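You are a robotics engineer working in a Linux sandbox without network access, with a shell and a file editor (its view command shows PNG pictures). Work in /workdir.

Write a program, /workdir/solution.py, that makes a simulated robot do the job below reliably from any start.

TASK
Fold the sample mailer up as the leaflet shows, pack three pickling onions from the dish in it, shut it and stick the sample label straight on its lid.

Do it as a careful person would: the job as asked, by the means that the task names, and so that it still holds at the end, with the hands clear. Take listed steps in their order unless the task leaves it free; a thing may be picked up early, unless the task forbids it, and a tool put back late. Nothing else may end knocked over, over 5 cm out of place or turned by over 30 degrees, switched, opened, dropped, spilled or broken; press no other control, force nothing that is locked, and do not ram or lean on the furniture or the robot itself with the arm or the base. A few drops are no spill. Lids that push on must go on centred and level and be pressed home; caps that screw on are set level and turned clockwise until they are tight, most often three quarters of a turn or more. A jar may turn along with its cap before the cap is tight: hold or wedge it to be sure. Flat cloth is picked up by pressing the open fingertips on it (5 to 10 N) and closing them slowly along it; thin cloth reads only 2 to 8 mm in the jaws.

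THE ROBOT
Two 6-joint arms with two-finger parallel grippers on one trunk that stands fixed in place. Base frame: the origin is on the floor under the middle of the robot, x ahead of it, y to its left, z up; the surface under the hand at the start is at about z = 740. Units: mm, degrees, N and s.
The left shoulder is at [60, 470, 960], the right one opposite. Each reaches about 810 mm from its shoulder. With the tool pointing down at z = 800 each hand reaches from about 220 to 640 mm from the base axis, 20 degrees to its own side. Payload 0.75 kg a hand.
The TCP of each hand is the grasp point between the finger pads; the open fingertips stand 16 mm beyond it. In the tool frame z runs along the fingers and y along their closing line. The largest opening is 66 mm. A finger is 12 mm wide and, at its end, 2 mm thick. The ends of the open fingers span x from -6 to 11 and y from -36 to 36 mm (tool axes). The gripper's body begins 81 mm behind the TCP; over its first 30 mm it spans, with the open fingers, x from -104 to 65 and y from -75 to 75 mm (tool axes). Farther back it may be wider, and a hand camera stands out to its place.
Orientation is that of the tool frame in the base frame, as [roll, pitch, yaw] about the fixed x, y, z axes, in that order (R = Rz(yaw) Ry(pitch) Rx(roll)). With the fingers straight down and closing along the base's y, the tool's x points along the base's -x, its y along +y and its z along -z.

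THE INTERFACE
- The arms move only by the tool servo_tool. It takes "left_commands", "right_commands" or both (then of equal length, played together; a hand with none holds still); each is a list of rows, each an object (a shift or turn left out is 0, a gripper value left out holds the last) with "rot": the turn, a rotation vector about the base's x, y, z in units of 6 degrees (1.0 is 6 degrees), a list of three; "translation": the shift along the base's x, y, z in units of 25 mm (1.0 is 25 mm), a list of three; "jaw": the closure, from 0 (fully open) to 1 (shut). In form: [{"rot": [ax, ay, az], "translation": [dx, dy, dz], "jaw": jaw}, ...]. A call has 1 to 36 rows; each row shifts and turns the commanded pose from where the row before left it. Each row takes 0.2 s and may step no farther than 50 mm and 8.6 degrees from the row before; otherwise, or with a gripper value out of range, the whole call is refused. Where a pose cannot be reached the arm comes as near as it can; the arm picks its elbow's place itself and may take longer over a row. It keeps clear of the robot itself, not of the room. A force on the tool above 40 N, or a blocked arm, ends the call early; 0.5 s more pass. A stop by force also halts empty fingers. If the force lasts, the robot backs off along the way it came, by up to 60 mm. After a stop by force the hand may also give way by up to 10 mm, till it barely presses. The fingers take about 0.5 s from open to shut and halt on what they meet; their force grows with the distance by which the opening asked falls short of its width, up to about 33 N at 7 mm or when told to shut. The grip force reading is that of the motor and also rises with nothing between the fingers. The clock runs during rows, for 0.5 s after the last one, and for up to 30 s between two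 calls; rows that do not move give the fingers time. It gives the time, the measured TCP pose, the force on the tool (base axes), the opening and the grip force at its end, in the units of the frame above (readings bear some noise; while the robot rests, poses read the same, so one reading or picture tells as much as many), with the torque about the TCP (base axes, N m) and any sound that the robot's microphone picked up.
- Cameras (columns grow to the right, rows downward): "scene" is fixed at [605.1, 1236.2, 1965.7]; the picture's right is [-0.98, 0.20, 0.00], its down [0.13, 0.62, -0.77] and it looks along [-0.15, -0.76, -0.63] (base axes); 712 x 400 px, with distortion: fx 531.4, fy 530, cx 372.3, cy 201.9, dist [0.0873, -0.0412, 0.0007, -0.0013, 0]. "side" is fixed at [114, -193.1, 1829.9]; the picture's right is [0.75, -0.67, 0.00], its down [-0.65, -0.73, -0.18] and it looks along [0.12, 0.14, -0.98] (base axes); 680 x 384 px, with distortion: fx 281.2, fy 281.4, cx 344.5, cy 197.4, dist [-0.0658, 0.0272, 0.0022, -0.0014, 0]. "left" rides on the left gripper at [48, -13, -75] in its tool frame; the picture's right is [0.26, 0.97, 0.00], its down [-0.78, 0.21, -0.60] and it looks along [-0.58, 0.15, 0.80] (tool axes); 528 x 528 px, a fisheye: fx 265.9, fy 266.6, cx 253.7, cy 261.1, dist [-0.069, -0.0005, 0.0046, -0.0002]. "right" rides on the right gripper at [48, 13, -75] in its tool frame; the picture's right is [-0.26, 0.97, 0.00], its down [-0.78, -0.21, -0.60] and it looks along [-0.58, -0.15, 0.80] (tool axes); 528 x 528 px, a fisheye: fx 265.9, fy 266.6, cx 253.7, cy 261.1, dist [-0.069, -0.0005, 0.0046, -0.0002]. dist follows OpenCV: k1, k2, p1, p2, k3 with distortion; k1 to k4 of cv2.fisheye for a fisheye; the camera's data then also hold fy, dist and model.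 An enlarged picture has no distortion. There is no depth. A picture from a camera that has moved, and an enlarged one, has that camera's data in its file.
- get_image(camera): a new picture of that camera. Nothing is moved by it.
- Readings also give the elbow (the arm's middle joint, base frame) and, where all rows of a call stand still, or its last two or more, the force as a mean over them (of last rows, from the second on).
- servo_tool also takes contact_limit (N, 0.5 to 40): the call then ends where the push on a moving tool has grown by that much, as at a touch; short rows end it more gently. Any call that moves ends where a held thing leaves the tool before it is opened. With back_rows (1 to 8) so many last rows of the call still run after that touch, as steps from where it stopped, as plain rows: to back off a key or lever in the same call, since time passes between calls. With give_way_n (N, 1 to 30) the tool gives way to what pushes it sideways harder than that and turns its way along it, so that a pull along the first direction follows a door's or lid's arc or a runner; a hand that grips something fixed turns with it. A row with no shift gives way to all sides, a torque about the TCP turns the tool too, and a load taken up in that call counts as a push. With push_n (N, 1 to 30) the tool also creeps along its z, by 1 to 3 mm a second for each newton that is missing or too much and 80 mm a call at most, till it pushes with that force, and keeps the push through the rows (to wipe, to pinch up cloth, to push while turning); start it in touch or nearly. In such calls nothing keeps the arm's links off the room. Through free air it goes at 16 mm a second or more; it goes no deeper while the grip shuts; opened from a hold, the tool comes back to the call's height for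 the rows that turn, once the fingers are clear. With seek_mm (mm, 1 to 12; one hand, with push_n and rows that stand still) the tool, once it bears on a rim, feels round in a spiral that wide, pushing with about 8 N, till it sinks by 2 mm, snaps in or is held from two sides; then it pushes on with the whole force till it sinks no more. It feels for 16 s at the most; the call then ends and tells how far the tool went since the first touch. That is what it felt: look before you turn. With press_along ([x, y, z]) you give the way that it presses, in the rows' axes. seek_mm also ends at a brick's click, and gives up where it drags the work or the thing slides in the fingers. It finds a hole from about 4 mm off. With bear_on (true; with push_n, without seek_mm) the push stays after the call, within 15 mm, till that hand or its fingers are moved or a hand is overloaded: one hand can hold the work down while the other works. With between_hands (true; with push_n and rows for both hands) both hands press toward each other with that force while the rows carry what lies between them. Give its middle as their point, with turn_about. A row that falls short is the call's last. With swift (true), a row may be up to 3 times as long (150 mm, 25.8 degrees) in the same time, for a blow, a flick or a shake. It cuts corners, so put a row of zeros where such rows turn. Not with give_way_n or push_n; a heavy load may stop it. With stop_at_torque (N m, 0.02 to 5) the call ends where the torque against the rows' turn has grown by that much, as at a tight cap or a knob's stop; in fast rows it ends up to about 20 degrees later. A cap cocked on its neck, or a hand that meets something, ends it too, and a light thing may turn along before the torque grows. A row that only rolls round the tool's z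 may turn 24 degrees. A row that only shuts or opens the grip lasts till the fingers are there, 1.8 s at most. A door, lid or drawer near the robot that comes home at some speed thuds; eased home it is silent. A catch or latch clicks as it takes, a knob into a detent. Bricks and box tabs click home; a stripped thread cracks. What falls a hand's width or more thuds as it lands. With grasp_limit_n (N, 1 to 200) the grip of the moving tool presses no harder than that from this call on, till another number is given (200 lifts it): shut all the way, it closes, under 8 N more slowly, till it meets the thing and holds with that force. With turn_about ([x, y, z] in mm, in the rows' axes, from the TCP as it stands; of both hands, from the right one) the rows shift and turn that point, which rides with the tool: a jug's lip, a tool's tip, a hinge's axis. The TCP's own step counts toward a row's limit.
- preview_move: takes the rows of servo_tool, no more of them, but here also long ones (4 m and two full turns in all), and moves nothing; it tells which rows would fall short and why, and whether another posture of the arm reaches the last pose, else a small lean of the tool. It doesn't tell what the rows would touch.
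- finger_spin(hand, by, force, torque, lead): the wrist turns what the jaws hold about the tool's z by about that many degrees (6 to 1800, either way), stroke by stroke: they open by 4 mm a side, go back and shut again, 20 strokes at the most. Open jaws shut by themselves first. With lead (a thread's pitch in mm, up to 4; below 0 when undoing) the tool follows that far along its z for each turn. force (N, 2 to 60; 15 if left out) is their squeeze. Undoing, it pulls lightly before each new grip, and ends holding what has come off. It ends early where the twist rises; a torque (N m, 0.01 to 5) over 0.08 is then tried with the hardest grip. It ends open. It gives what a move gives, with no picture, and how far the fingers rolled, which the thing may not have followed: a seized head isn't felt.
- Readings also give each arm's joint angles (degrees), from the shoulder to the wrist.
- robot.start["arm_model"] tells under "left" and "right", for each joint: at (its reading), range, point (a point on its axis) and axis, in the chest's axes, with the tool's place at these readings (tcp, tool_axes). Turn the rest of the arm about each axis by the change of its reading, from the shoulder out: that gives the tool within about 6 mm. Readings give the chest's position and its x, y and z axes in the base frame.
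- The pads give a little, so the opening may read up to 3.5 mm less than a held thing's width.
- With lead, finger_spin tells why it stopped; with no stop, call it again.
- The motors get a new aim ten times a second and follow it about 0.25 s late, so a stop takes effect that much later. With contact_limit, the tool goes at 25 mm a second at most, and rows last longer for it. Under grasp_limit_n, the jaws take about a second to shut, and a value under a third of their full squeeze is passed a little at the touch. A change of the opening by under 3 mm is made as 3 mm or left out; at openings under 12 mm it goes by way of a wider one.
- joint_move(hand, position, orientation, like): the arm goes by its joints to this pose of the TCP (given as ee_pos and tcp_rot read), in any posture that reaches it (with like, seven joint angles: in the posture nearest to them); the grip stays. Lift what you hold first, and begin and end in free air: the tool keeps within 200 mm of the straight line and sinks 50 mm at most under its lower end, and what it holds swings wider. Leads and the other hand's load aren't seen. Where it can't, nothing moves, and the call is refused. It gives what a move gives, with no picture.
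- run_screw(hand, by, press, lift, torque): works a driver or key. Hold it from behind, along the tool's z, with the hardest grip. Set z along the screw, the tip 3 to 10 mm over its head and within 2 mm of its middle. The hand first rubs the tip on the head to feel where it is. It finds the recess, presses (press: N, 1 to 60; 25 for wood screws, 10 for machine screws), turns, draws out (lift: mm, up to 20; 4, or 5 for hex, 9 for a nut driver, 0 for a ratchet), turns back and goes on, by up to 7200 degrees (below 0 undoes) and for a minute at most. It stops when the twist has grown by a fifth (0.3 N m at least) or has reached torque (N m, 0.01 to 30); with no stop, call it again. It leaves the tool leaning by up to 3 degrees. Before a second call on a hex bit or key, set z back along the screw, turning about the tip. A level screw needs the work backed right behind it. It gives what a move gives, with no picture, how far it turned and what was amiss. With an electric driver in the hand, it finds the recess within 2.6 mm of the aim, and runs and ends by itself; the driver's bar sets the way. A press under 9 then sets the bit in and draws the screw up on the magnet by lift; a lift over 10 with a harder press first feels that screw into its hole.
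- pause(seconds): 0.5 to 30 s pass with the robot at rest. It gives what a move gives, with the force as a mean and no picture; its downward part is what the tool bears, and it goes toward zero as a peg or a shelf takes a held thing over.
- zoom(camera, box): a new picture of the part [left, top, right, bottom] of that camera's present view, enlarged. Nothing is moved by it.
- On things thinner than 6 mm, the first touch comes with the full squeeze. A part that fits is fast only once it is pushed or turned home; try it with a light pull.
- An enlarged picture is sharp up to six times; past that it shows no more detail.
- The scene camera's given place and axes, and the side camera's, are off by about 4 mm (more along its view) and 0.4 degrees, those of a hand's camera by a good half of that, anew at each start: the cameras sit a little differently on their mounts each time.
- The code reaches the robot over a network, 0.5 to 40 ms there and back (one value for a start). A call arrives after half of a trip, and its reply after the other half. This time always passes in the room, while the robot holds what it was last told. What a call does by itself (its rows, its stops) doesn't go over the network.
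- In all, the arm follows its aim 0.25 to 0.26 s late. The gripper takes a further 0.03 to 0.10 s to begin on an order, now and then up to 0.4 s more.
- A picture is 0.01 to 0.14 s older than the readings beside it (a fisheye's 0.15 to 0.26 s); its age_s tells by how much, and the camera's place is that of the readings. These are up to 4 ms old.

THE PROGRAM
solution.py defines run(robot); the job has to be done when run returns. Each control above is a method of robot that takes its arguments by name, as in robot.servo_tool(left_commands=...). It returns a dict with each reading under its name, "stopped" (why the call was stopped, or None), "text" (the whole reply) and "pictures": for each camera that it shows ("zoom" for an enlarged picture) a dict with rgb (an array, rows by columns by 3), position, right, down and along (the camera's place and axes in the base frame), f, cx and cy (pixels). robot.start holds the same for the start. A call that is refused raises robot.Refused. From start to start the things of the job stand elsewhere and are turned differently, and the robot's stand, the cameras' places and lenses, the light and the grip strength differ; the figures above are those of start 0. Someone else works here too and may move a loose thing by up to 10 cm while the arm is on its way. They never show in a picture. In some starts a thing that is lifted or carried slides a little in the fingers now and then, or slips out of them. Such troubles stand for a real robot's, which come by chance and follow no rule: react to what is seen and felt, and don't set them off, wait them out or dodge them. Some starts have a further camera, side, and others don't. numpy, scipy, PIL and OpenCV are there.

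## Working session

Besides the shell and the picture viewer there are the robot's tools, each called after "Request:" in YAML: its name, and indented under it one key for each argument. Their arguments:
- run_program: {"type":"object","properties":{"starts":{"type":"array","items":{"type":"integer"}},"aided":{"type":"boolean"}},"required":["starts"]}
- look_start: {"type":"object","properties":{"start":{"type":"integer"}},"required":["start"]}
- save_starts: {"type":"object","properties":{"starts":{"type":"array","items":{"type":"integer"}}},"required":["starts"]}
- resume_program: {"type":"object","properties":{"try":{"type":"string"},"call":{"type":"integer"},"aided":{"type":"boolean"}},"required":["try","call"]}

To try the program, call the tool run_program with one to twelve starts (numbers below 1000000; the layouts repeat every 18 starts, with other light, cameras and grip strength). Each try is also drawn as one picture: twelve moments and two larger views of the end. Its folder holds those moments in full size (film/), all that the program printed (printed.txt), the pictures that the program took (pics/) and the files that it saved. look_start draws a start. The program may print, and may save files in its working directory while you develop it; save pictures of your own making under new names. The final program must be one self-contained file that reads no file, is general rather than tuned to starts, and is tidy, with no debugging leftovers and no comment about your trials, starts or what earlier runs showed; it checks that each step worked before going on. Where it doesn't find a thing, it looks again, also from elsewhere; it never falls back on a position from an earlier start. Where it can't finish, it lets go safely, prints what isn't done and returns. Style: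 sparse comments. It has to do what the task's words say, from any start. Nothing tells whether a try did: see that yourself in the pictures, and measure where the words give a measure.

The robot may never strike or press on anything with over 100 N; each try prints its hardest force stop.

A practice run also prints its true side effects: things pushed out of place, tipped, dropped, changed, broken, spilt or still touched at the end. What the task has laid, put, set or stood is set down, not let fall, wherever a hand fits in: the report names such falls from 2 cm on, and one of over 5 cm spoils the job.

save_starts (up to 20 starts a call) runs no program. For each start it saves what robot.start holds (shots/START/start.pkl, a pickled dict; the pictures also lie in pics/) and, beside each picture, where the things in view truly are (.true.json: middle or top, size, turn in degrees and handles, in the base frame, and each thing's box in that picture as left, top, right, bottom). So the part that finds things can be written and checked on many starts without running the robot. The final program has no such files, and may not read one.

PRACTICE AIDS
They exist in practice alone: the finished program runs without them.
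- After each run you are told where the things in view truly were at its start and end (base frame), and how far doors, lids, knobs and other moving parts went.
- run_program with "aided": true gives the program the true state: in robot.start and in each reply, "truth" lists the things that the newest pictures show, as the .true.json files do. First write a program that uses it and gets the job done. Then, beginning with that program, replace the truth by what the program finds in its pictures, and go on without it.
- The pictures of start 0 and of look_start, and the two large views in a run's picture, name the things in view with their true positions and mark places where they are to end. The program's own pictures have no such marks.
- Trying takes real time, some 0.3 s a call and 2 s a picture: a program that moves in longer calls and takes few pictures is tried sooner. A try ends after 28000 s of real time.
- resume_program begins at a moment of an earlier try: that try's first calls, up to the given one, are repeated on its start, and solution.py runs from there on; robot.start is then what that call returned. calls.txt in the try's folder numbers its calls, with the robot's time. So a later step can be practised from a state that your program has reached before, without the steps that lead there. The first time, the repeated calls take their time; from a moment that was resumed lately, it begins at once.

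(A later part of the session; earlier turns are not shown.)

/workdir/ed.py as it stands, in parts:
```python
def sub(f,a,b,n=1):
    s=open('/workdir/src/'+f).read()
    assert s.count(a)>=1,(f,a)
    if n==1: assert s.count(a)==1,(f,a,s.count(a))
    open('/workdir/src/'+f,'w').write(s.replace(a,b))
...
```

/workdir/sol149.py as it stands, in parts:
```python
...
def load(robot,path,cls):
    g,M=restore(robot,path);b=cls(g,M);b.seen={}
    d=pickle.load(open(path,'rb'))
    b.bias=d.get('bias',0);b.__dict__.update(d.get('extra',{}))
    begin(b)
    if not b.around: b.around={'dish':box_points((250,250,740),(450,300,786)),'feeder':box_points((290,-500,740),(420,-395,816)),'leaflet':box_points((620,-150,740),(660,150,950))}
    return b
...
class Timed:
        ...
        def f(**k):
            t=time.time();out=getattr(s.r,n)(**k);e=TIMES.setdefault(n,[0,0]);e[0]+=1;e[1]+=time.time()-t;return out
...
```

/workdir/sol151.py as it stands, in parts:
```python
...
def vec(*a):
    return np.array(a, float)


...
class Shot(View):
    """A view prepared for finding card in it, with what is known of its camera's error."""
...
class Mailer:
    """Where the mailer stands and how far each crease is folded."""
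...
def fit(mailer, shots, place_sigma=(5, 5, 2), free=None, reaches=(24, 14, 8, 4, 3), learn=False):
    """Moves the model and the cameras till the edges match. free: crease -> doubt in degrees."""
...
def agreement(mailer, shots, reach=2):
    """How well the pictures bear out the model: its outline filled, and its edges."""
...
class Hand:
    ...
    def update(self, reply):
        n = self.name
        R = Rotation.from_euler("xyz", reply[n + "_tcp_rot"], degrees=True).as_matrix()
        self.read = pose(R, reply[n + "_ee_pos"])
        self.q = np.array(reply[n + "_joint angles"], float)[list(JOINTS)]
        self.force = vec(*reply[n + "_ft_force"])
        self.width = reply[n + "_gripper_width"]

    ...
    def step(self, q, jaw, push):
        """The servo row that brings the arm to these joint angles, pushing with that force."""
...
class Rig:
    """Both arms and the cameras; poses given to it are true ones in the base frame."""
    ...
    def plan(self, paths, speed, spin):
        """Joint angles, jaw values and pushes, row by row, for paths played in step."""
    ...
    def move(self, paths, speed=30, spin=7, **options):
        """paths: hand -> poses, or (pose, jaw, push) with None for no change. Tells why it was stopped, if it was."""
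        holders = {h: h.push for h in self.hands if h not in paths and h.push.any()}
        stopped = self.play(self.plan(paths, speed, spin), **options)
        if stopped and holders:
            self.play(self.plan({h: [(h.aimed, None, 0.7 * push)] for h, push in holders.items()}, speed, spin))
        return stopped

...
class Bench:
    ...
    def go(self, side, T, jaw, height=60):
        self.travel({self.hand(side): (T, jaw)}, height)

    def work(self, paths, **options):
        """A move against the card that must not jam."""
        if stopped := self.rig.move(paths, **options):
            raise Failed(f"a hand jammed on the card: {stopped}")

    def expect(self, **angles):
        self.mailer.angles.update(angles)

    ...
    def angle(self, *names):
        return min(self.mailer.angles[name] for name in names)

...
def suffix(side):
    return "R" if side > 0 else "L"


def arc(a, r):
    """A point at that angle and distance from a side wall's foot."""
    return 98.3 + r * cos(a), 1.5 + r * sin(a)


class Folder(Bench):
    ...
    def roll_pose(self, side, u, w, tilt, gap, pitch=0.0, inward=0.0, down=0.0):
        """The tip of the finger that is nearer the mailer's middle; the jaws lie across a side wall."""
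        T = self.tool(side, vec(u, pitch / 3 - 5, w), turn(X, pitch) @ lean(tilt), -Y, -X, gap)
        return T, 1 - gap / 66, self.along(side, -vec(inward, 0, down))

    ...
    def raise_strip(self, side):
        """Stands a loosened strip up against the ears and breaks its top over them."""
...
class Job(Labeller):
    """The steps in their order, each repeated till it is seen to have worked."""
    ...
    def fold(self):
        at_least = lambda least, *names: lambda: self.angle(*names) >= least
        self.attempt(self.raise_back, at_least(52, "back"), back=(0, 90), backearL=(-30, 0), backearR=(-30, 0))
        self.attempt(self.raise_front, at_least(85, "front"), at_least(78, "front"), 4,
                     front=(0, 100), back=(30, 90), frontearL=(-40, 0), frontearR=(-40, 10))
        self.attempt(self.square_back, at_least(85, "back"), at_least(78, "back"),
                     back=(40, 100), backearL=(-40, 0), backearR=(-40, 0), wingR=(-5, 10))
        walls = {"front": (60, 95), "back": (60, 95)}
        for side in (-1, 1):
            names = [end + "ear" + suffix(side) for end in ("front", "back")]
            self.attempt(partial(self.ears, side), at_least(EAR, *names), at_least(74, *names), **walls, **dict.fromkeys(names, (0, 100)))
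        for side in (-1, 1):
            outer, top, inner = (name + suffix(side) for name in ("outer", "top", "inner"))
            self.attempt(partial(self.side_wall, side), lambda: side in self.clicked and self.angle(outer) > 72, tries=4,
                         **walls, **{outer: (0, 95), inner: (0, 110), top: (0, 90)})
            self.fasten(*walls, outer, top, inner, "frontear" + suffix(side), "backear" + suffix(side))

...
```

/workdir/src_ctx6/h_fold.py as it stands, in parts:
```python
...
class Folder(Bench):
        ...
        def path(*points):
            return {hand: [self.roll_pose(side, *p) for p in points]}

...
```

View /workdir/failc.png

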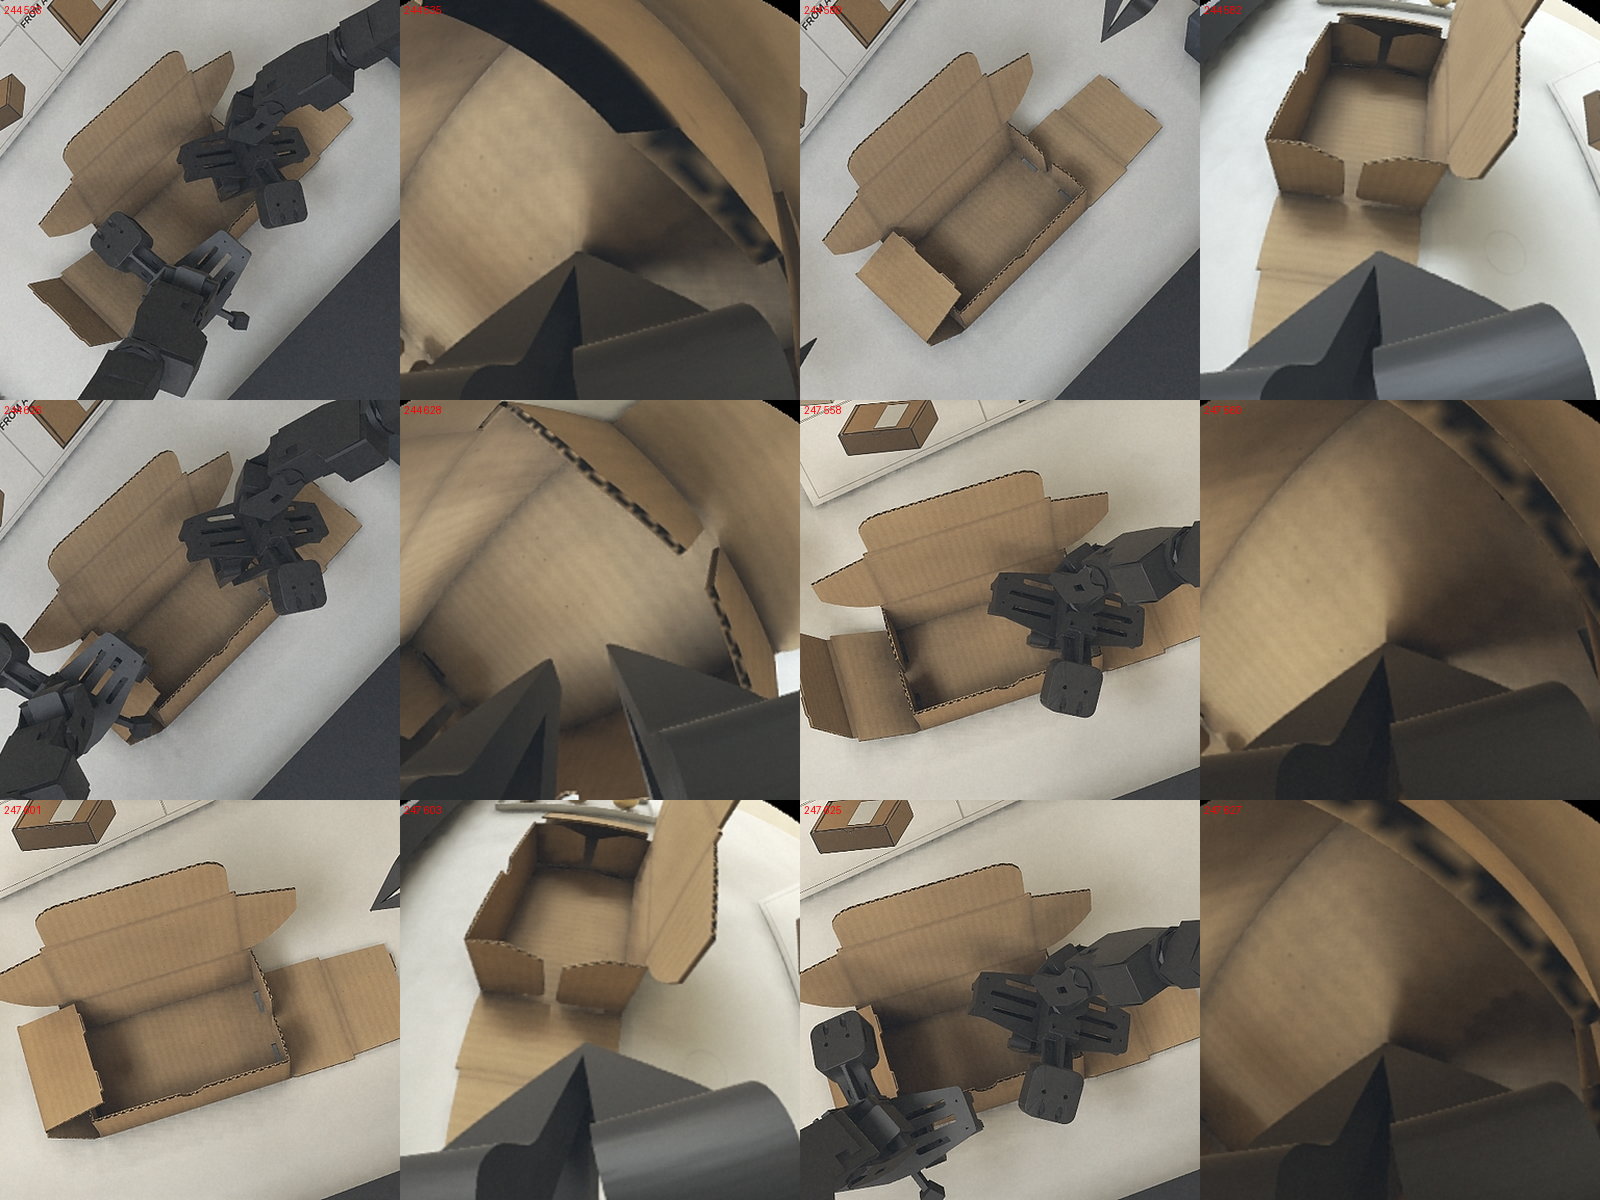

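```bash
cd /workdir && for f in runs/137_*/log.txt runs/145_*/log.txt; do grep -h '^out o\|^up o\|^   brk\|^break o' $f | head -8 | sed -E 's/ at \[.*//; s/ f[0-9]+ b[0-9]+//; s/ +/ /g; s/brk //' | tr '\n' '|' | cut -c1-260; echo; done | grep -v '^$' | tail -19; cat > q1.py <<'E'
import sys,glob,os,json,numpy as np
from PIL import Image
from sol151 import *
from multiprocessing import Pool
def pic(f):
    j=json.load(open(f[:-4]+'.json')); j['rgb']=np.array(Image.open(f).convert('RGB')); return j
def one(a):
    s,ns,place=a
    out=[]
    for n in ns:
        fs=[f'runs/151_start{s}/pics/{k}_zoom.png' for k in (n,n+1)]
        shots=[Shot(pic(f),None,(4,0.3)) for f in fs if os.path.exists(f)]
        best=None
        for o,t,i in ((25,20,5),(25,10,30),(25,10,55),(5,15,20),(5,5,45),(40,10,40)):
            for sh in shots: sh.place()
            m=Mailer(*place,dict(front=86,back=86,frontearL=87,frontearR=87,backearL=87,backearR=87,outerL=o,topL=t,innerL=i))
            m=fit(m,shots,(10,10,4),dict(outerL=15,topL=3,innerL=20,front=4,back=4,lid=3),(24,16,9,5,3,3))
            g=agreement(m,shots)
            if best is None or g>best[0]: best=(g,m)
        m=best[1]; out.append((s,n,np.round(m.place),{k:round(m.angles[k]) for k in('outerL','topL','innerL','front','back')},round(best[0])))
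    return out
if __name__=='__main__':
    for r in Pool(2).map(one,[(244,(495,502,532),(373,14,-90)),(247,(528,536,557),(382,-63,-94))]):
        for x in r: print(x)
E
timeout 60 python3 q1.py; for s in 217 220 226 221 222; do awk '/side_wall/{c++} c==1' runs/149_start$s/log.txt | grep -o "outerL[^,]*,\|topL[^,]*,\|innerL[^,}]*[,}]" | tr '\n' ' ' | cut -c1-200; echo; done; awk '/side_wall/{c++} c==1' runs/149_start217/log.txt | grep "^look" | cut -c1-250
```

```text
out o34 t20 i4|up o90 t22 i4| [ 0.4 -2.2 0.9] o90 t34 i5| [ 1.1 -1.6 0.3] o90 t60 i6| [ 1.4 -2.4 2.4] o90 t78 i6| [ 2.8 -2.8 2.3] o90 t98 i8| [ 4.7 -2.9 5.4] o90 t99 i12|break o90 t99 i12|
out o34 t22 i4|up o90 t24 i4| [-0.4 -1.8 -0. ] o90 t38 i4| [-0.3 -1.5 0.1] o90 t66 i4| [-0.8 -3. 1.9] o90 t89 i4| [-1.1 -3.4 4.9] o90 t99 i5| [ 3.3 -2.5 8.7] o90 t99 i10|break o90 t99 i10|
out o36 t20 i2|up o90 t23 i2| [ 0.2 -3.3 0.3] o90 t40 i2| [ 0.3 -3.2 -0.4] o90 t68 i3| [ 1.3 -3.3 2.2] o90 t84 i3| [ 2.6 -4.1 2.8] o90 t99 i5| [ 4. -4.2 6. ] o90 t100 i12|break o90 t100 i12|
out o35 t21 i3|up o90 t24 i3| [-0.6 -0.9 0.5] o90 t36 i3| [-0.8 -0.9 0.6] o90 t59 i5| [-0.4 -1.6 2.7] o90 t77 i5| [ 1. -2.2 2.8] o90 t98 i5| [ 3.3 -2.4 5.6] o90 t100 i12|break o90 t100 i12|
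out o34 t8 i21|up o90 t12 i22| [-2. -0.7 1.9] o91 t22 i26| [-1.7 -0.6 2.5] o91 t46 i28| [-1.3 -2.2 2.9] o91 t77 i28| [ 2.1 -3. 3.7] o90 t85 i30| [ 2.1 -4.4 4.1] o90 t97 i35|break o90 t97 i35|
out o34 t22 i3|up o90 t29 i3| [ 2.1 -2.1 0.9] o90 t40 i4| [ 2.2 -1.8 1. ] o90 t59 i6| [ 1.4 -3.2 2. ] o90 t75 i6| [ 3.5 -3. 3.5] o90 t88 i8| [ 5.2 -3. 6.4] o90 t92 i16|break o90 t92 i16|
out o36 t20 i3|up o90 t32 i3| [ 0.4 -2. 0.1] o90 t44 i4| [ 0.6 -2. -0.8] o90 t75 i5| [ 3.7 -1.5 1.6] o90 t87 i6| [ 3.6 -2.8 2.5] o90 t99 i7| [ 5.1 -3.1 5.3] o90 t100 i14|break o90 t100 i14|
out o36 t20 i4|up o90 t32 i4| [-1.3 -1.1 -0.3] o90 t47 i4| [-1.6 -0.8 -0.8] o90 t77 i4| [-2.4 -1.8 1.6] o90 t95 i5| [ 2.4 -2. 5.2] o90 t93 i6| [ 4.3 -3.1 6.5] o90 t100 i16|break o90 t100 i16|
out o34 t20 i6|up o90 t22 i6| [-1.1 0.2 -0.1] o90 t35 i6| [-0.7 0.1 -0. ] o90 t62 i7| [-1.3 -1. 1.3] o90 t86 i7| [ 3.2 -1.1 1.8] o90 t99 i10| [ 4.6 -1.5 4.8] o90 t100 i15|break o90 t100 i15|
out o36 t20 i1|up o90 t26 i2| [1.3 0.1 3. ] o90 t36 i3| [1.1 0.2 3.2] o90 t53 i5| [ 0.5 -1.3 5.7] o90 t64 i5| [ 1.7 -1.9 5.6] o90 t90 i5| [ 2.8 -1.9 8. ] o90 t99 i7|break o90 t99 i7|
out o36 t21 i2|up o90 t24 i1| [ 0.2 -1.6 -0.1] o90 t39 i1| [ 0.7 -1.4 -1.1] o90 t74 i2| [-0.7 -2.7 1.2] o90 t88 i2| [ 3.5 -2.4 2.5] o90 t99 i6| [ 4.6 -2.8 5.8] o90 t100 i12|break o90 t100 i12|
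out o34 t20 i3|up o90 t22 i4| [ 0.8 -1. 0.2] o90 t36 i4| [ 0.8 -1.1 0.6] o90 t59 i5| [ 0.6 -2.2 1.5] o90 t85 i5| [ 3.7 -2.5 2.4] o90 t99 i7| [ 5. -2.4 5.3] o90 t100 i12|break o90 t100 i12|
out o36 t19 i1|up o90 t21 i2| [ 0.7 -2.3 0.2] o90 t36 i2| [ 0.3 -2.2 0.5] o90 t60 i2| [-0.2 -3.4 1.8] o90 t84 i2| [ 2.4 -3.9 3.4] o90 t98 i3| [ 4.8 -3.4 6.5] o90 t99 i10|break o90 t99 i10|
out o34 t21 i5|up o90 t27 i5| [-0.5 -0.8 -0. ] o91 t43 i5| [-0.7 -0.5 0.4] o91 t63 i7| [-1.8 -1.6 4.4] o91 t68 i8| [-1.4 -1.5 8.4] o91 t73 i9| [ 3.8 -0.9 3. ] o81 t68 i10| [ 2.4 -0.9 -0.2] o81 t83 i11|
out o33 t21 i5|up o90 t25 i5| [ 1.8 -0.6 1.5] o90 t36 i6| [ 1.8 -0.6 2. ] o90 t53 i8| [ 1.5 -2. 2.3] o90 t76 i8| [ 2.4 -2.3 1.7] o90 t99 i8| [ 4.3 -1.7 4.8] o90 t99 i13|break o90 t99 i13|
out o36 t19 i3|up o90 t28 i3| [-0.5 -1.4 0.2] o90 t42 i4| [-0.2 -1.3 -0.7] o90 t73 i5| [ 0.3 -1.4 1.9] o90 t87 i5| [ 2.3 -2.1 2.5] o90 t99 i7| [ 4.5 -1.8 5.4] o90 t100 i12|break o90 t100 i12|
out o34 t23 i3|up o90 t25 i3| [ 1.2 -1.7 0.7] o90 t35 i3| [ 1.1 -1.7 1.2] o90 t54 i5| [ 1. -2.8 2.7] o90 t75 i5| [ 2. -3.6 3.4] o90 t93 i6| [ 4.1 -3.5 6.5] o90 t97 i10|break o90 t97 i10|
out o34 t20 i8|up o90 t23 i7| [-0.7 -1.5 1. ] o90 t33 i8| [ 0.4 -1. 0.5] o90 t64 i9| [ 1.5 -2.1 1.7] o90 t86 i9| [ 3.7 -2.5 2. ] o90 t99 i12| [ 4.4 -3.2 5.4] o90 t99 i16|break o90 t99 i16|
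out o36 t18 i6|up o90 t29 i6| [-0.6 -0.7 0.6] o90 t44 i8| [-1.2 -0.9 -0.1] o90 t69 i8| [ 1.4 -1.6 1.9] o90 t84 i8| [ 2.7 -2.1 2.5] o90 t99 i10| [ 5.2 -2.4 5.5] o90 t99 i14|break o90 t99 i14|
(244, 495, array([381.,  23., -90.]), {'outerL': -5, 'topL': 5, 'innerL': 39, 'front': 86, 'back': 81}, 685)
(244, 502, array([381.,  23., -90.]), {'outerL': 18, 'topL': 15, 'innerL': 27, 'front': 86, 'back': 81}, 735)
(244, 532, array([381.,  22., -90.]), {'outerL': 18, 'topL': 15, 'innerL': 28, 'front': 87, 'back': 87}, 592)
(247, 528, array([382., -62., -92.]), {'outerL': -4, 'topL': 20, 'innerL': 19, 'front': 86, 'back': 81}, 705)
(247, 536, array([383., -65., -92.]), {'outerL': 28, 'topL': 10, 'innerL': 29, 'front': 86, 'back': 81}, 748)
(247, 557, array([382., -64., -92.]), {'outerL': 27, 'topL': 10, 'innerL': 30, 'front': 86, 'back': 87}, 186)





look36 confirm [383  -4 -89] err ? sup 329
look37 bring [382 -41 -91] err ? sup 721
look38 confirm [381 -41 -91] err ? sup 458
look39 loosen [383 -42 -92] err ? sup 316 topL=10/nan~5 innerL=9/nan~6
look40 sweep [383 -41 -92] err ? sup 327 front=72/nan~1 back=80/nan~0 outerL=35/nan~1 innerL=11/nan~3
look41 right_up [382 -41 -92] err ? sup 255 front=84/nan~1 back=88/nan~0
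look42 right_up [382 -42 -92] err ? sup 270 front=88/nan~2 back=88/nan~0
look43 find_mailer [381 -43 -91] err ? sup 641 front=86/nan~1 back=88/nan~0 outerL=89/nan~1 topL=91/nan~7 innerL=90/nan~8
```

```bash
cd /workdir && cp -r src src_151 && for f in runs/149_*/log.txt; do grep -h "^look[0-9]* \(loosen\|sweep\)" $f | grep -o "\(top\|inner\)[LR]=[0-9-]*" | tr '\n' ' '; echo; done; sed -n '/def raise_strip/,/def stand_roll/p;/def roll(self/,/def handle/p' src/h_fold.py; grep -n "self.pressed, self.rolled" src/*.py; cat t216.py | head -30; ./pts.sh 149_start217
```

```text
topL=-1 innerL=39 innerL=38 topR=10 innerR=20 innerR=18 
topL=10 innerL=9 innerL=11 topR=9 innerR=8 innerR=11 
topL=4 innerL=20 innerL=19 topR=12 innerR=10 innerR=13 
topL=11 innerL=10 innerL=14 topR=3 innerR=27 innerR=24 
topL=3 innerL=21 innerL=21 topR=10 innerR=9 innerR=13 
topL=10 innerL=9 innerL=11 topR=6 innerR=6 topR=13 innerR=11 innerR=12 
topL=9 innerL=7 innerL=9 topR=11 innerR=9 innerR=13 
topL=5 innerL=19 innerL=18 topR=4 innerR=22 innerR=23 
topL=10 innerL=8 innerL=10 topR=13 innerR=11 innerR=13 
topL=5 innerL=21 innerL=22 topR=6 innerR=21 innerR=21 
topL=0 innerL=0 topL=12 innerL=10 innerL=11 topR=11 innerR=9 innerR=10 
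topL=11 innerL=10 innerL=11 topR=11 innerR=10 innerR=13 
    def raise_strip(self, side):
        """Stands a loosened strip up against the ears and breaks its top over them."""
        rig, hand, path = self.rig, self.hand(side), partial(self.strip_path, side)
        s = suffix(side) #dev
        N = ('outer' + s, 'top' + s, 'inner' + s, 'front', 'back')
        self.go(side, *self.roll_pose(side, 225, 130, 25, 30)[:2], 110)
        rig.fly(path((215, 62, 38, 30), (195, 52, 38, 30), (*arc(28, 88), 38, 30)), within=1.5)
        rep(self, 'out', *N)
        rig.move(path((*arc(40, 74), 38, 30, 0, 1), (*arc(60, 74), 38, 45, 0, 1), (*arc(80, 74), 33, 58, 0, 2),
                      (97, 75, 30, 58, 0, 3)), speed=4, spin=4)
        rep(self, 'up', *N)
        # Pressing close to the inner crease makes the top crease give instead; too close, and neither gives.
        for inward in np.arange(3) * 3 + (2 if side > 0 else 0):
            for u, w, *rest in ((93, 74, 30, 58, 0, 3, 2), (90, 71, 30, 58, 0, 3, 4), (88, 67, 28, 58, 5, 2, 5),
                                (87, 63, 25, 58, 10, 1, 5), (86, 58, 20, 58, 16, 0, 4)):
                rig.move(path(*[(u - inward, w, *rest)] * 2), speed=3, spin=4)
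                rep(self, '   brk %s' % (self.mailer.T[:3, :3].T @ (hand.T - hand.aimed)[:3, 3]), *N)
                if (hand.T - hand.aimed)[2, 3] > max(7.5, 70.5 - w):
                    break
            else:
                rep(self, 'break', *N)
                return self.work(path((76, 50, 14, 50, 22), (60, 34, 13, 48, 26)), speed=4, spin=4)
            rig.move(path((95 - inward, 79, 30, 58, 0, 2), (91 - inward, 77, 30, 58, 0, 3)), speed=4, spin=4)
        raise Failed("the top of a side wall won't bend")

    def stand_roll(self, side):
    def roll(self, side):
        """Rolls a loosened strip over the ears till its tabs click home."""
        rig, path, s = self.rig, partial(self.strip_path, side), suffix(side)
        N = ('outer' + s, 'top' + s, 'inner' + s, 'front', 'back')
        rig.clicks = 0
        if side in self.rolled:
            self.stand_roll(side)
            self.work(path((70, 72, 42, 42, 10, 1), (62, 58, 24, 42, 22, 1), (59, 38, 13, 43, 26)), speed=4, spin=4)
        else:
            self.raise_strip(side)
        for _ in range(3):
            if rig.clicks < 2:
                self.tuck_in(side)
        rig.move(path((78, 30, 8, 36, 26), (78, 60, 12, 40, 26), (86, 115, 15, 40, 26)), speed=12)
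        rep(self, 'off', *N)
        self.expect(**{"outer" + s: 50, "top" + s: 55, "inner" + s: 55})
        if rig.clicks:
            self.clicked.add(side)
            self.expect(**{"outer" + s: 90, "top" + s: 90, "inner" + s: 90})
            self.press_ridge(side)

    def handle(self, side, w, gap):
src/h_fold.py:17:        self.pressed, self.rolled, self.clicked = {}, set(), set()
import pickle,sys,glob
exec(open('lib.py').read());exec(open('exp/dev.py').read())
def log(*a): pass
class Fake:
    Refused=Exception
def get(p):
    d=pickle.load(open(p,'rb'))
    g=Rig.__new__(Rig);g.sources={}
    for k,v in d['src'].items():
        c=Hand if k in('left','right') else FixedCamera
        o=c.__new__(c);o.__dict__.update(v);g.sources[k]=o
    g.left,g.right=g.sources['left'],g.sources['right'];g.hands=(g.left,g.right)
    M=Mailer(0,0,0);M.__dict__.update(d['M']);b=Job(g,M);b.__dict__.update(d['extra']);return b
def arcq(b,show=False):
    h=b.rig.right;lid=1
    def on_top(a,pitch,gap):
        at=apply(panel_frames({**b.mailer.angles,"lid":a})["lid"],(15,199,-2))
        return b.tool(1,at,turn(X,pitch)@lean(20),X,Y,gap)
    S=[(a,b.corner_pose(a,118)[0]) for a in (1,15,25,36,46,57,68)]+[(p[0],on_top(*p)) for p in ((71,30,54),(75,20,64),(83,10,66),(92,5,66))]
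    q=h.posture(S[0][1])+h.errors[:6];out=[]
    for a,T in S:
        q,m=h.solve(T,q);out.append(q-h.errors[:6])
        if show: print(a,q-h.errors[:6],round(m,1))
    return np.array(out)
if __name__=='__main__':
    b=get('runs/149_start216/s14.pkl');print(b.mailer.place);arcq(b,True)
    for d in sorted(glob.glob('runs/149_*')):
        n=[l.split()[1] for l in open(d+'/log.txt') if l.startswith('==') and 'lower_lid' in l][0]
        b=get(f'{d}/s{n}.pkl');Q=arcq(b);print(d[-3:],b.mailer.place,'min',Q.min(0),'max',Q.max(0))
s1:raise_back@44 s2:raise_front@187 s3:raise_front@282 s4:square_back@321 s5:earsL@363 s6:earsR@431 s7:side_wallL@494 s8:side_wallR@630 s9:pack_one@722 s10:pack_one@768 s11:pack_one@810 s12:fold_flaps@853 s13:lower_lid@910 s14:place_label@942 s15:press_label@1052 
```

```bash
cd /workdir && awk '/side_wall/{c++} c==1' runs/149_start216/log.txt | grep "brk\|^pinch\|^drag\|HEARD" | sed -E 's/ onan.*//' | tr '\n' '|'; echo; python3 - <<'E'
from ed import *
sub('h_fold.py','''        s = suffix(side) #dev
        N = ('outer' + s, 'top' + s, 'inner' + s, 'front', 'back')
        self.go(side, *self.roll_pose(side, 225, 130, 25, 30)[:2], 110)
''','''        s = suffix(side) #dev
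        N = ('outer' + s, 'top' + s, 'inner' + s, 'front', 'back')
        bent = self.angle("top" + suffix(side)) + self.angle("inner" + suffix(side))
        self.go(side, *self.roll_pose(side, 225, 130, 25, 30)[:2], 110)
''')
sub('h_fold.py','''        for inward in np.arange(3) * 3 + (2 if side > 0 else 0):
''','''        # An inner crease that is well bent already gives more easily, so the finger then starts closer.
        for inward in np.arange((2 if side > 0 else 0) - np.interp(bent, (28, 38), (0, 3)), 8.5, 3):
''')
sub('h_fold.py','''    def stand_roll(self, side):
''','''    def wipe_top(self, side):
        """Stands up a rolled wall that has sprung open, and wipes a fingertip over its top to crease that further."""
        rig, path = self.rig, partial(self.strip_path, side)
        self.go(side, *self.roll_pose(side, 215, 130, 25, 30)[:2], 110)
        rig.fly(path((205, 62, 38, 30), (185, 50, 38, 30), (*arc(32, 72), 38, 30)), within=1.5)
        rig.move(path((*arc(45, 66), 38, 30, 0, 1), (*arc(62, 66), 38, 45, 0, 1), (*arc(80, 67), 33, 58, 0, 2),
                      (100, 70, 30, 58, 0, 3)), speed=4, spin=4)
        for point in ((97, 70, 30, 58, 0, 5, 4), (94, 68, 30, 58, 0, 5, 8), (92, 66, 30, 58, 0, 4, 11),
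                      (90, 64, 28, 58, 5, 3, 11), (87, 62, 25, 58, 10, 2, 7), (86, 58, 20, 58, 16, 0, 4)):
            rig.move(path(point, point), speed=3, spin=4)
        self.work(path((76, 50, 14, 50, 22), (60, 34, 13, 48, 26)), speed=4, spin=4)

    def stand_roll(self, side):
''')
sub('h_fold.py','''        if side in self.rolled:
            self.stand_roll(side)
            self.work(path((70, 72, 42, 42, 10, 1), (62, 58, 24, 42, 22, 1), (59, 38, 13, 43, 26)), speed=4, spin=4)
        else:
            self.raise_strip(side)
''','''        if side not in self.rolled:
            self.raise_strip(side)
        elif side not in self.wiped:
            self.wiped.add(side)
            self.wipe_top(side)
        else:
            self.wiped.discard(side)
            self.stand_roll(side)
            self.work(path((70, 72, 42, 42, 10, 1), (62, 58, 24, 42, 22, 1), (59, 38, 13, 43, 26)), speed=4, spin=4)
''')
sub('h_fold.py','self.pressed, self.rolled, self.clicked = {}, set(), set()','self.pressed, self.rolled, self.wiped, self.clicked = {}, set(), set(), set()')
sub('k_run.py','self.angle(outer) > 72, tries=4,','self.angle(outer) > 72, tries=5,')
E
python3 strip.py && cat > dry.py <<'E'
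import pickle,glob,numpy as np
from final import *
def get(p):
    d=pickle.load(open(p,'rb'))
    g=Rig.__new__(Rig);g.sources={};g.clicks=0
    for k,v in d['src'].items():
        c=Hand if k in('left','right') else FixedCamera
        o=c.__new__(c);o.__dict__.update(v);g.sources[k]=o
    g.left,g.right=g.sources['left'],g.sources['right'];g.hands=(g.left,g.right)
    M=Mailer(0,0,0);M.__dict__.update(d['M']);b=Job(g,M);b.__dict__.update(d['extra'])
    def play(rows,**o):
        for h,r in rows.items():
            for row in r: h.step(*row); Q.append(row[0])
    g.play=play
    def fly(paths,speed=30,spin=7,within=None): play(g.plan(paths,speed,spin))
    g.fly=fly
    return b
for f,side,places in (('s7',-1,[(373,14,-90),(382,-63,-94),(380,35,-90),(380,-70,-90)]),('s8',1,[(385,0,-90),(385,90,-90)])):
    for place in places:
        for name in ('raise_strip','wipe_top'):
            Q=[];b=get(f'runs/149_start217/{f}.pkl');b.mailer.place=vec(*place);s=suffix(side)
            b.expect(**({'outer'+s:50,'top'+s:45,'inner'+s:65} if name=='wipe_top' else {'outer'+s:25,'top'+s:10,'inner'+s:30}))
            try: getattr(b,name)(side);r='ok'
            except Failed as e: r=repr(e)
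            print(side,place,name,r,len(Q),np.round(np.min(Q,0)),np.round(np.max(Q,0)))
for bent in (20,33,40): print([list(np.arange(o-np.interp(bent,(28,38),(0,3)),8.5,3)) for o in (0,2)])
E
timeout 100 python3 dry.py; diff sol151.py final.py | grep -c '^[<>]'
```

```text
   brk [0.3 1.6 1.7]|   brk [0.7 1.6 1.8]|   brk [2.  0.8 3.3]|   brk [ 3.  -0.5  2.6]|   brk [ 2.7 -1.5  2. ]|pinch 21|pinch 12.3 g16|pinch 12.0 g15|pinch 8.7 g25|drag 8.7 [ 1.4 -2.4 19.9] [-3.2  0.8 -2. ]|drag 8.7 [-6.2  9.1 32.4] [-3.2  1.   1.9]|pinch 21|pinch 8.8 g18|drag 8.8 [ 2.5 -1.8 16.3] [-3.4  1.  -3.7]|drag 8.8 [-2.3  4.4 22.3] [-3.3  1.1  0.1]|HEARD click, click|drag 8.8 [-6.3  8.9 29.5] [-3.4  1.5  3.9]|
unused camera state
2134 lines; longest 149
-1 (373, 14, -90) raise_strip Failed("the top of a side wall won't bend") 64 [ 18.   8. 111.  33.  33. -40.] [ 38.  26. 127.  72.  52.  30.]
-1 (373, 14, -90) wipe_top ok 59 [ 18.   9. 110. -44.  16. -39.] [ 56.  30. 126.  73.  52.  97.]
-1 (382, -63, -94) raise_strip Failed("the top of a side wall won't bend") 64 [ 18.  17.  93.  31.  37. -27.] [ 44.  35. 116.  64.  52.  31.]
-1 (382, -63, -94) wipe_top ok 59 [ 19.  17.  91. -29.  24. -26.] [ 59.  39. 116.  64.  52.  80.]
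-1 (380, 35, -90) raise_strip Failed("the top of a side wall won't bend") 64 [ 14.   8. 112.  33.  34. -41.] [ 35.  26. 126.  70.  52.  30.]
-1 (380, 35, -90) wipe_top ok 59 [ 15.   9. 113. -46.  15. -41.] [ 53.  29. 126.  71.  52.  97.]
-1 (380, -70, -90) raise_strip Failed("the top of a side wall won't bend") 64 [ 19.  15.  95.  31.  32. -28.] [ 46.  34. 117.  70.  52.  32.]
-1 (380, -70, -90) wipe_top ok 59 [ 19.  16.  90. -32.  24. -27.] [ 61.  40. 116.  70.  52.  88.]
1 (385, 0, -90) raise_strip Failed("the top of a side wall won't bend") 65 [ 10.  11. 106.  32.  36. -35.] [ 38.  28. 123.  69.  58.  28.]
1 (385, 0, -90) wipe_top ok 59 [ 10.  12. 105. -39.  20. -35.] [ 54.  33. 122.  70.  58.  92.]
1 (385, 90, -90) raise_strip Failed("the top of a side wall won't bend") 65 [ 11.  15.  89.  29.  34. -23.] [ 46.  37. 119.  67.  58.  29.]
1 (385, 90, -90) wipe_top ok 59 [ 11.  15.  83. -30.  29. -21.] [ 60.  44. 118.  66.  58.  86.]
[[np.float64(0.0), np.float64(3.0), np.float64(6.0)], [np.float64(2.0), np.float64(5.0), np.float64(8.0)]]
[[np.float64(-1.5), np.float64(1.5), np.float64(4.5), np.float64(7.5)], [np.float64(0.5), np.float64(3.5), np.float64(6.5)]]
[[np.float64(-3.0), np.float64(0.0), np.float64(3.0), np.float64(6.0)], [np.float64(-1.0), np.float64(2.0), np.float64(5.0), np.float64(8.0)]]
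30
```

```bash
cd /workdir && cp final.py solution.py && python3 -c "import ast;ast.parse(open('solution.py').read());print('ok')" && wc -l solution.py && diff sol151.py solution.py
```

```text
ok
2133 solution.py
1248c1248
<         self.pressed, self.rolled, self.clicked = {}, set(), set()
---
>         self.pressed, self.rolled, self.wiped, self.clicked = {}, set(), set(), set()
1468a1469
>         bent = self.angle("top" + suffix(side)) + self.angle("inner" + suffix(side))
1474c1475,1476
<         for inward in np.arange(3) * 3 + (2 if side > 0 else 0):
---
>         # An inner crease that is well bent already gives more easily, so the finger then starts closer.
>         for inward in np.arange((2 if side > 0 else 0) - np.interp(bent, (28, 38), (0, 3)), 8.5, 3):
1484a1487,1498
>     def wipe_top(self, side):
>         """Stands up a rolled wall that has sprung open, and wipes a fingertip over its top to crease that further."""
>         rig, path = self.rig, partial(self.strip_path, side)
>         self.go(side, *self.roll_pose(side, 215, 130, 25, 30)[:2], 110)
>         rig.fly(path((205, 62, 38, 30), (185, 50, 38, 30), (*arc(32, 72), 38, 30)), within=1.5)
>         rig.move(path((*arc(45, 66), 38, 30, 0, 1), (*arc(62, 66), 38, 45, 0, 1), (*arc(80, 67), 33, 58, 0, 2),
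>                       (100, 70, 30, 58, 0, 3)), speed=4, spin=4)
>         for point in ((97, 70, 30, 58, 0, 5, 4), (94, 68, 30, 58, 0, 5, 8), (92, 66, 30, 58, 0, 4, 11),
>                       (90, 64, 28, 58, 5, 3, 11), (87, 62, 25, 58, 10, 2, 7), (86, 58, 20, 58, 16, 0, 4)):
>             rig.move(path(point, point), speed=3, spin=4)
>         self.work(path((76, 50, 14, 50, 22), (60, 34, 13, 48, 26)), speed=4, spin=4)
> 
1526c1540,1546
<         if side in self.rolled:
---
>         if side not in self.rolled:
>             self.raise_strip(side)
>         elif side not in self.wiped:
>             self.wiped.add(side)
>             self.wipe_top(side)
>         else:
>             self.wiped.discard(side)
1529,1530d1548
<         else:
<             self.raise_strip(side)
2037c2055
<             self.attempt(partial(self.side_wall, side), lambda: side in self.clicked and self.angle(outer) > 72, tries=4,
---
>             self.attempt(partial(self.side_wall, side), lambda: side in self.clicked and self.angle(outer) > 72, tries=5,
```

Request:
run_program:
  starts: [244,247,252,253,254,255,256,257,258,259,260,261]
  aided: false

```text
start 244: the program ran to its end; ended at 1240 s after 954 calls; force stops 1, the hardest at 40 N; side effects: none; picture: runs/152_start244/film.png
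truly, at the start (base frame, mm): sample mailer middle [266.0, 9.0, 741.0], turned -54.0 degrees; pickling onion middle [441.0, 388.0, 763.0], turned -84.0 degrees; sample mailer inside top [269.0, 11.0, 743.0], turned -54.0 degrees; pickling onion middle [365.0, 375.0, 765.0], turned -84.0 degrees; pickling onion middle [290.0, 372.0, 764.0], turned -84.0 degrees; sample label middle [277.0, -361.0, 815.0], turned -92.0 degrees; dish middle [365.0, 380.0, 749.0], turned -84.0 degrees; sample mailer back wall middle [338.0, 61.0, 741.0], turned to -0.0 degrees (shut 90.0, open 0.0); sample mailer front wall middle [193.0, -43.0, 741.0], turned to 0.0 degrees (shut 90.0, open 0.0); sample mailer right outer wall middle [342.0, -98.0, 741.0], turned to -0.0 degrees (shut 90.0, open 0.0); sample mailer right back ear middle [407.0, -38.0, 741.0], turned to 0.0 degrees (shut 90.0, open 0.0); sample mailer right front ear middle [264.0, -140.0, 741.0], turned to -0.0 degrees (shut 90.0, open 0.0); sample mailer right wall top middle [363.0, -127.0, 741.0], turned to 0.0 degrees (shut 90.0, open 0.0); sample mailer left outer wall middle [189.0, 115.0, 741.0], turned to -0.0 degrees (shut 90.0, open 0.0); sample mailer left lid wing middle [345.0, 202.0, 741.0], turned to 0.0 degrees (shut 90.0, open 0.0); sample mailer right inner wall middle [383.0, -156.0, 741.0], turned to 0.0 degrees (shut 90.0, open 0.0)
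truly, at the end (base frame, mm): sample mailer middle [398.0, -27.0, 741.0], turned -80.0 degrees; pickling onion middle [407.0, 27.0, 763.0], turned -172.0 degrees; sample mailer inside top [402.0, -26.0, 743.0], turned -80.0 degrees; pickling onion middle [423.0, -75.0, 764.0], turned -170.0 degrees; sample label middle [401.0, -47.0, 806.0], turned -80.0 degrees; sample mailer left wall top middle [382.0, 67.0, 807.0], turned to 88.6 degrees (shut 90.0, open 0.0); sample mailer right wall top middle [414.0, -121.0, 806.0], turned to 93.5 degrees (shut 90.0, open 0.0); sample mailer left outer wall middle [381.0, 70.0, 774.0], turned to 89.6 degrees (shut 90.0, open 0.0); sample mailer right outer wall middle [415.0, -124.0, 774.0], turned to 89.6 degrees (shut 90.0, open 0.0); sample mailer left inner wall middle [383.0, 63.0, 775.0], turned to 90.8 degrees (shut 90.0, open 0.0); sample mailer left lid wing middle [385.0, 54.0, 781.0], turned to 102.4 degrees (shut 90.0, open 0.0); label feeder middle [315.0, -362.0, 777.0], turned -92.0 degrees; sample mailer right inner wall middle [413.0, -117.0, 774.0], turned to 85.9 degrees (shut 90.0, open 0.0); sample mailer right lid wing middle [413.0, -107.0, 781.0], turned to 103.1 degrees (shut 90.0, open 0.0); sample mailer left front ear middle [351.0, 61.0, 773.0], turned to 89.5 degrees (shut 90.0, open 0.0); sample mailer lid middle [398.0, -27.0, 804.0], turned to 91.2 degrees (shut 90.0, open 0.0)
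truly, parts that move: sample mailer back wall turns from 90 (shut) to 0 (open) degrees: -0 at the start, -0 to 103.8 on the way, 91.2 at the end; sample mailer front wall turns from 90 (shut) to 0 (open) degrees: 0 at the start, 0 to 154 on the way, 89.2 at the end; sample mailer right outer wall turns from 90 (shut) to 0 (open) degrees: -0 at the start, -1.1 to 90.5 on the way, 89.6 at the end; sample mailer right back ear turns from 90 (shut) to 0 (open) degrees: 0 at the start, -38 to 161.6 on the way, 89.5 at the end; sample mailer right front ear turns from 90 (shut) to 0 (open) degrees: -0 at the start, -49.4 to 164.1 on the way, 89.5 at the end; sample mailer right wall top turns from 90 (shut) to 0 (open) degrees: 0 at the start, 0 to 98.5 on the way, 93.5 at the end; sample mailer left outer wall turns from 90 (shut) to 0 (open) degrees: -0 at the start, -0.1 to 90.6 on the way, 89.6 at the end; sample mailer left lid wing turns from 90 (shut) to 0 (open) degrees: 0 at the start, 0 to 172 on the way, 102.4 at the end

start 247: the program ran to its end; ended at 1183 s after 896 calls; force stops 0; side effects: none; picture: runs/152_start247/film.png
truly, at the start (base frame, mm): sample mailer middle [324.0, -72.0, 741.0], turned -81.0 degrees; pickling onion middle [346.0, 261.0, 765.0], turned -86.0 degrees; sample mailer inside top [328.0, -72.0, 743.0], turned -81.0 degrees; pickling onion middle [271.0, 261.0, 764.0], turned -86.0 degrees; pickling onion middle [422.0, 270.0, 763.0], turned -86.0 degrees; sample label middle [254.0, -446.0, 815.0], turned -94.0 degrees; sample mailer right outer wall middle [345.0, -202.0, 741.0], turned to -0.0 degrees (shut 90.0, open 0.0); sample mailer left inner wall middle [291.0, 127.0, 741.0], turned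 to 0.0 degrees (shut 90.0, open 0.0); sample mailer right front ear middle [257.0, -205.0, 741.0], turned to -0.0 degrees (shut 90.0, open 0.0); sample mailer left wall top middle [297.0, 92.0, 741.0], turned to 0.0 degrees (shut 90.0, open 0.0); sample mailer front wall middle [236.0, -87.0, 741.0], turned to 0.0 degrees (shut 90.0, open 0.0); sample mailer right wall top middle [351.0, -237.0, 741.0], turned to 0.0 degrees (shut 90.0, open 0.0); sample mailer left outer wall middle [302.0, 57.0, 741.0], turned to -0.0 degrees (shut 90.0, open 0.0); sample mailer right back ear middle [430.0, -177.0, 741.0], turned to 0.0 degrees (shut 90.0, open 0.0); sample mailer back wall middle [412.0, -58.0, 741.0], turned to -0.0 degrees (shut 90.0, open 0.0); sample mailer left back ear middle [391.0, 60.0, 741.0], turned to 0.0 degrees (shut 90.0, open 0.0)
truly, at the end (base frame, mm): sample mailer middle [383.0, -27.0, 741.0], turned -83.0 degrees; pickling onion middle [394.0, 29.0, 763.0], turned -175.0 degrees; sample mailer inside top [387.0, -27.0, 743.0], turned -83.0 degrees; pickling onion middle [413.0, -77.0, 764.0], turned -174.0 degrees; pickling onion middle [374.0, -32.0, 762.0], turned 8.0 degrees; sample label middle [380.0, -46.0, 806.0], turned -83.0 degrees; sample mailer left wall top middle [372.0, 67.0, 806.0], turned to 92.5 degrees (shut 90.0, open 0.0); sample mailer right wall top middle [395.0, -122.0, 806.0], turned to 93.6 degrees (shut 90.0, open 0.0); sample mailer left outer wall middle [371.0, 71.0, 774.0], turned to 89.6 degrees (shut 90.0, open 0.0); sample mailer left inner wall middle [372.0, 64.0, 774.0], turned to 86.9 degrees (shut 90.0, open 0.0); dish middle [346.0, 265.0, 749.0], turned -86.0 degrees; sample mailer left lid wing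 middle [374.0, 54.0, 781.0], turned to 102.5 degrees (shut 90.0, open 0.0); sample mailer right outer wall middle [395.0, -125.0, 774.0], turned to 89.6 degrees (shut 90.0, open 0.0); sample mailer right inner wall middle [395.0, -118.0, 774.0], turned to 85.7 degrees (shut 90.0, open 0.0); sample mailer right lid wing middle [394.0, -108.0, 781.0], turned to 103.1 degrees (shut 90.0, open 0.0); sample mailer lid middle [384.0, -27.0, 804.0], turned to 91.2 degrees (shut 90.0, open 0.0)
truly, parts that move: sample mailer right outer wall turns from 90 (shut) to 0 (open) degrees: -0 at the start, -0.8 to 90.4 on the way, 89.6 at the end; sample mailer left inner wall turns from 90 (shut) to 0 (open) degrees: 0 at the start, -0.1 to 108.3 on the way, 86.9 at the end; sample mailer right front ear turns from 90 (shut) to 0 (open) degrees: -0 at the start, -44.6 to 164.2 on the way, 89.5 at the end; sample mailer left wall top turns from 90 (shut) to 0 (open) degrees: 0 at the start, -0.7 to 97.9 on the way, 92.5 at the end; sample mailer front wall turns from 90 (shut) to 0 (open) degrees: 0 at the start, 0 to 152.9 on the way, 89.2 at the end; sample mailer right wall top turns from 90 (shut) to 0 (open) degrees: 0 at the start, 0 to 99.9 on the way, 93.6 at the end; sample mailer left outer wall turns from 90 (shut) to 0 (open) degrees: -0 at the start, -0.1 to 90.5 on the way, 89.6 at the end; sample mailer right back ear turns from 90 (shut) to 0 (open) degrees: 0 at the start, -38.4 to 156.9 on the way, 89.5 at the end

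start 252: the program ran to its end; ended at 1470 s after 1143 calls; force stops 3, the hardest at 40 N; side effects: none; picture: runs/152_start252/film.png
truly, at the start (base frame, mm): sample mailer middle [288.0, 24.0, 741.0], turned -59.0 degrees; pickling onion middle [442.0, 295.0, 763.0], turned -97.0 degrees; sample mailer inside top [292.0, 27.0, 743.0], turned -59.0 degrees; pickling onion middle [291.0, 313.0, 764.0], turned -97.0 degrees; pickling onion middle [366.0, 299.0, 765.0], turned -97.0 degrees; sample label middle [315.0, -438.0, 815.0], turned -63.0 degrees; sample mailer right outer wall middle [356.0, -88.0, 741.0], turned to -0.0 degrees (shut 90.0, open 0.0); sample mailer right wall top middle [374.0, -119.0, 741.0], turned to 0.0 degrees (shut 90.0, open 0.0); sample mailer right front ear middle [275.0, -124.0, 741.0], turned to -0.0 degrees (shut 90.0, open 0.0); sample mailer right inner wall middle [392.0, -149.0, 741.0], turned to 0.0 degrees (shut 90.0, open 0.0); sample mailer left lid wing middle [382.0, 211.0, 741.0], turned to 0.0 degrees (shut 90.0, open 0.0); sample mailer right back ear middle [425.0, -33.0, 741.0], turned to 0.0 degrees (shut 90.0, open 0.0); sample mailer left back ear middle [301.0, 172.0, 741.0], turned to 0.0 degrees (shut 90.0, open 0.0); dish middle [366.0, 304.0, 749.0], turned -97.0 degrees; sample mailer front wall middle [212.0, -21.0, 741.0], turned to 0.0 degrees (shut 90.0, open 0.0); sample mailer back wall middle [365.0, 70.0, 741.0], turned to -0.0 degrees (shut 90.0, open 0.0)
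truly, at the end (base frame, mm): sample mailer middle [393.0, -31.0, 741.0], turned -82.0 degrees; pickling onion middle [411.0, 21.0, 762.0], turned -173.0 degrees; sample mailer inside top [397.0, -31.0, 743.0], turned -82.0 degrees; pickling onion middle [417.0, -83.0, 764.0], turned -172.0 degrees; pickling onion middle [379.0, -35.0, 763.0], turned -173.0 degrees; sample label middle [394.0, -48.0, 806.0], turned -82.0 degrees; sample mailer left wall top middle [381.0, 63.0, 806.0], turned to 92.4 degrees (shut 90.0, open 0.0); sample mailer right wall top middle [406.0, -126.0, 806.0], turned to 94.0 degrees (shut 90.0, open 0.0); sample mailer left outer wall middle [380.0, 66.0, 774.0], turned to 89.6 degrees (shut 90.0, open 0.0); sample mailer left inner wall middle [381.0, 59.0, 774.0], turned to 87.0 degrees (shut 90.0, open 0.0); sample mailer right outer wall middle [407.0, -129.0, 774.0], turned to 89.6 degrees (shut 90.0, open 0.0); sample mailer left lid wing middle [383.0, 50.0, 781.0], turned to 102.4 degrees (shut 90.0, open 0.0); sample mailer right inner wall middle [406.0, -122.0, 774.0], turned to 85.3 degrees (shut 90.0, open 0.0); sample mailer right lid wing middle [405.0, -112.0, 781.0], turned to 103.1 degrees (shut 90.0, open 0.0); dish middle [366.0, 304.0, 749.0], turned -97.0 degrees; label feeder middle [349.0, -420.0, 777.0], turned -63.0 degrees
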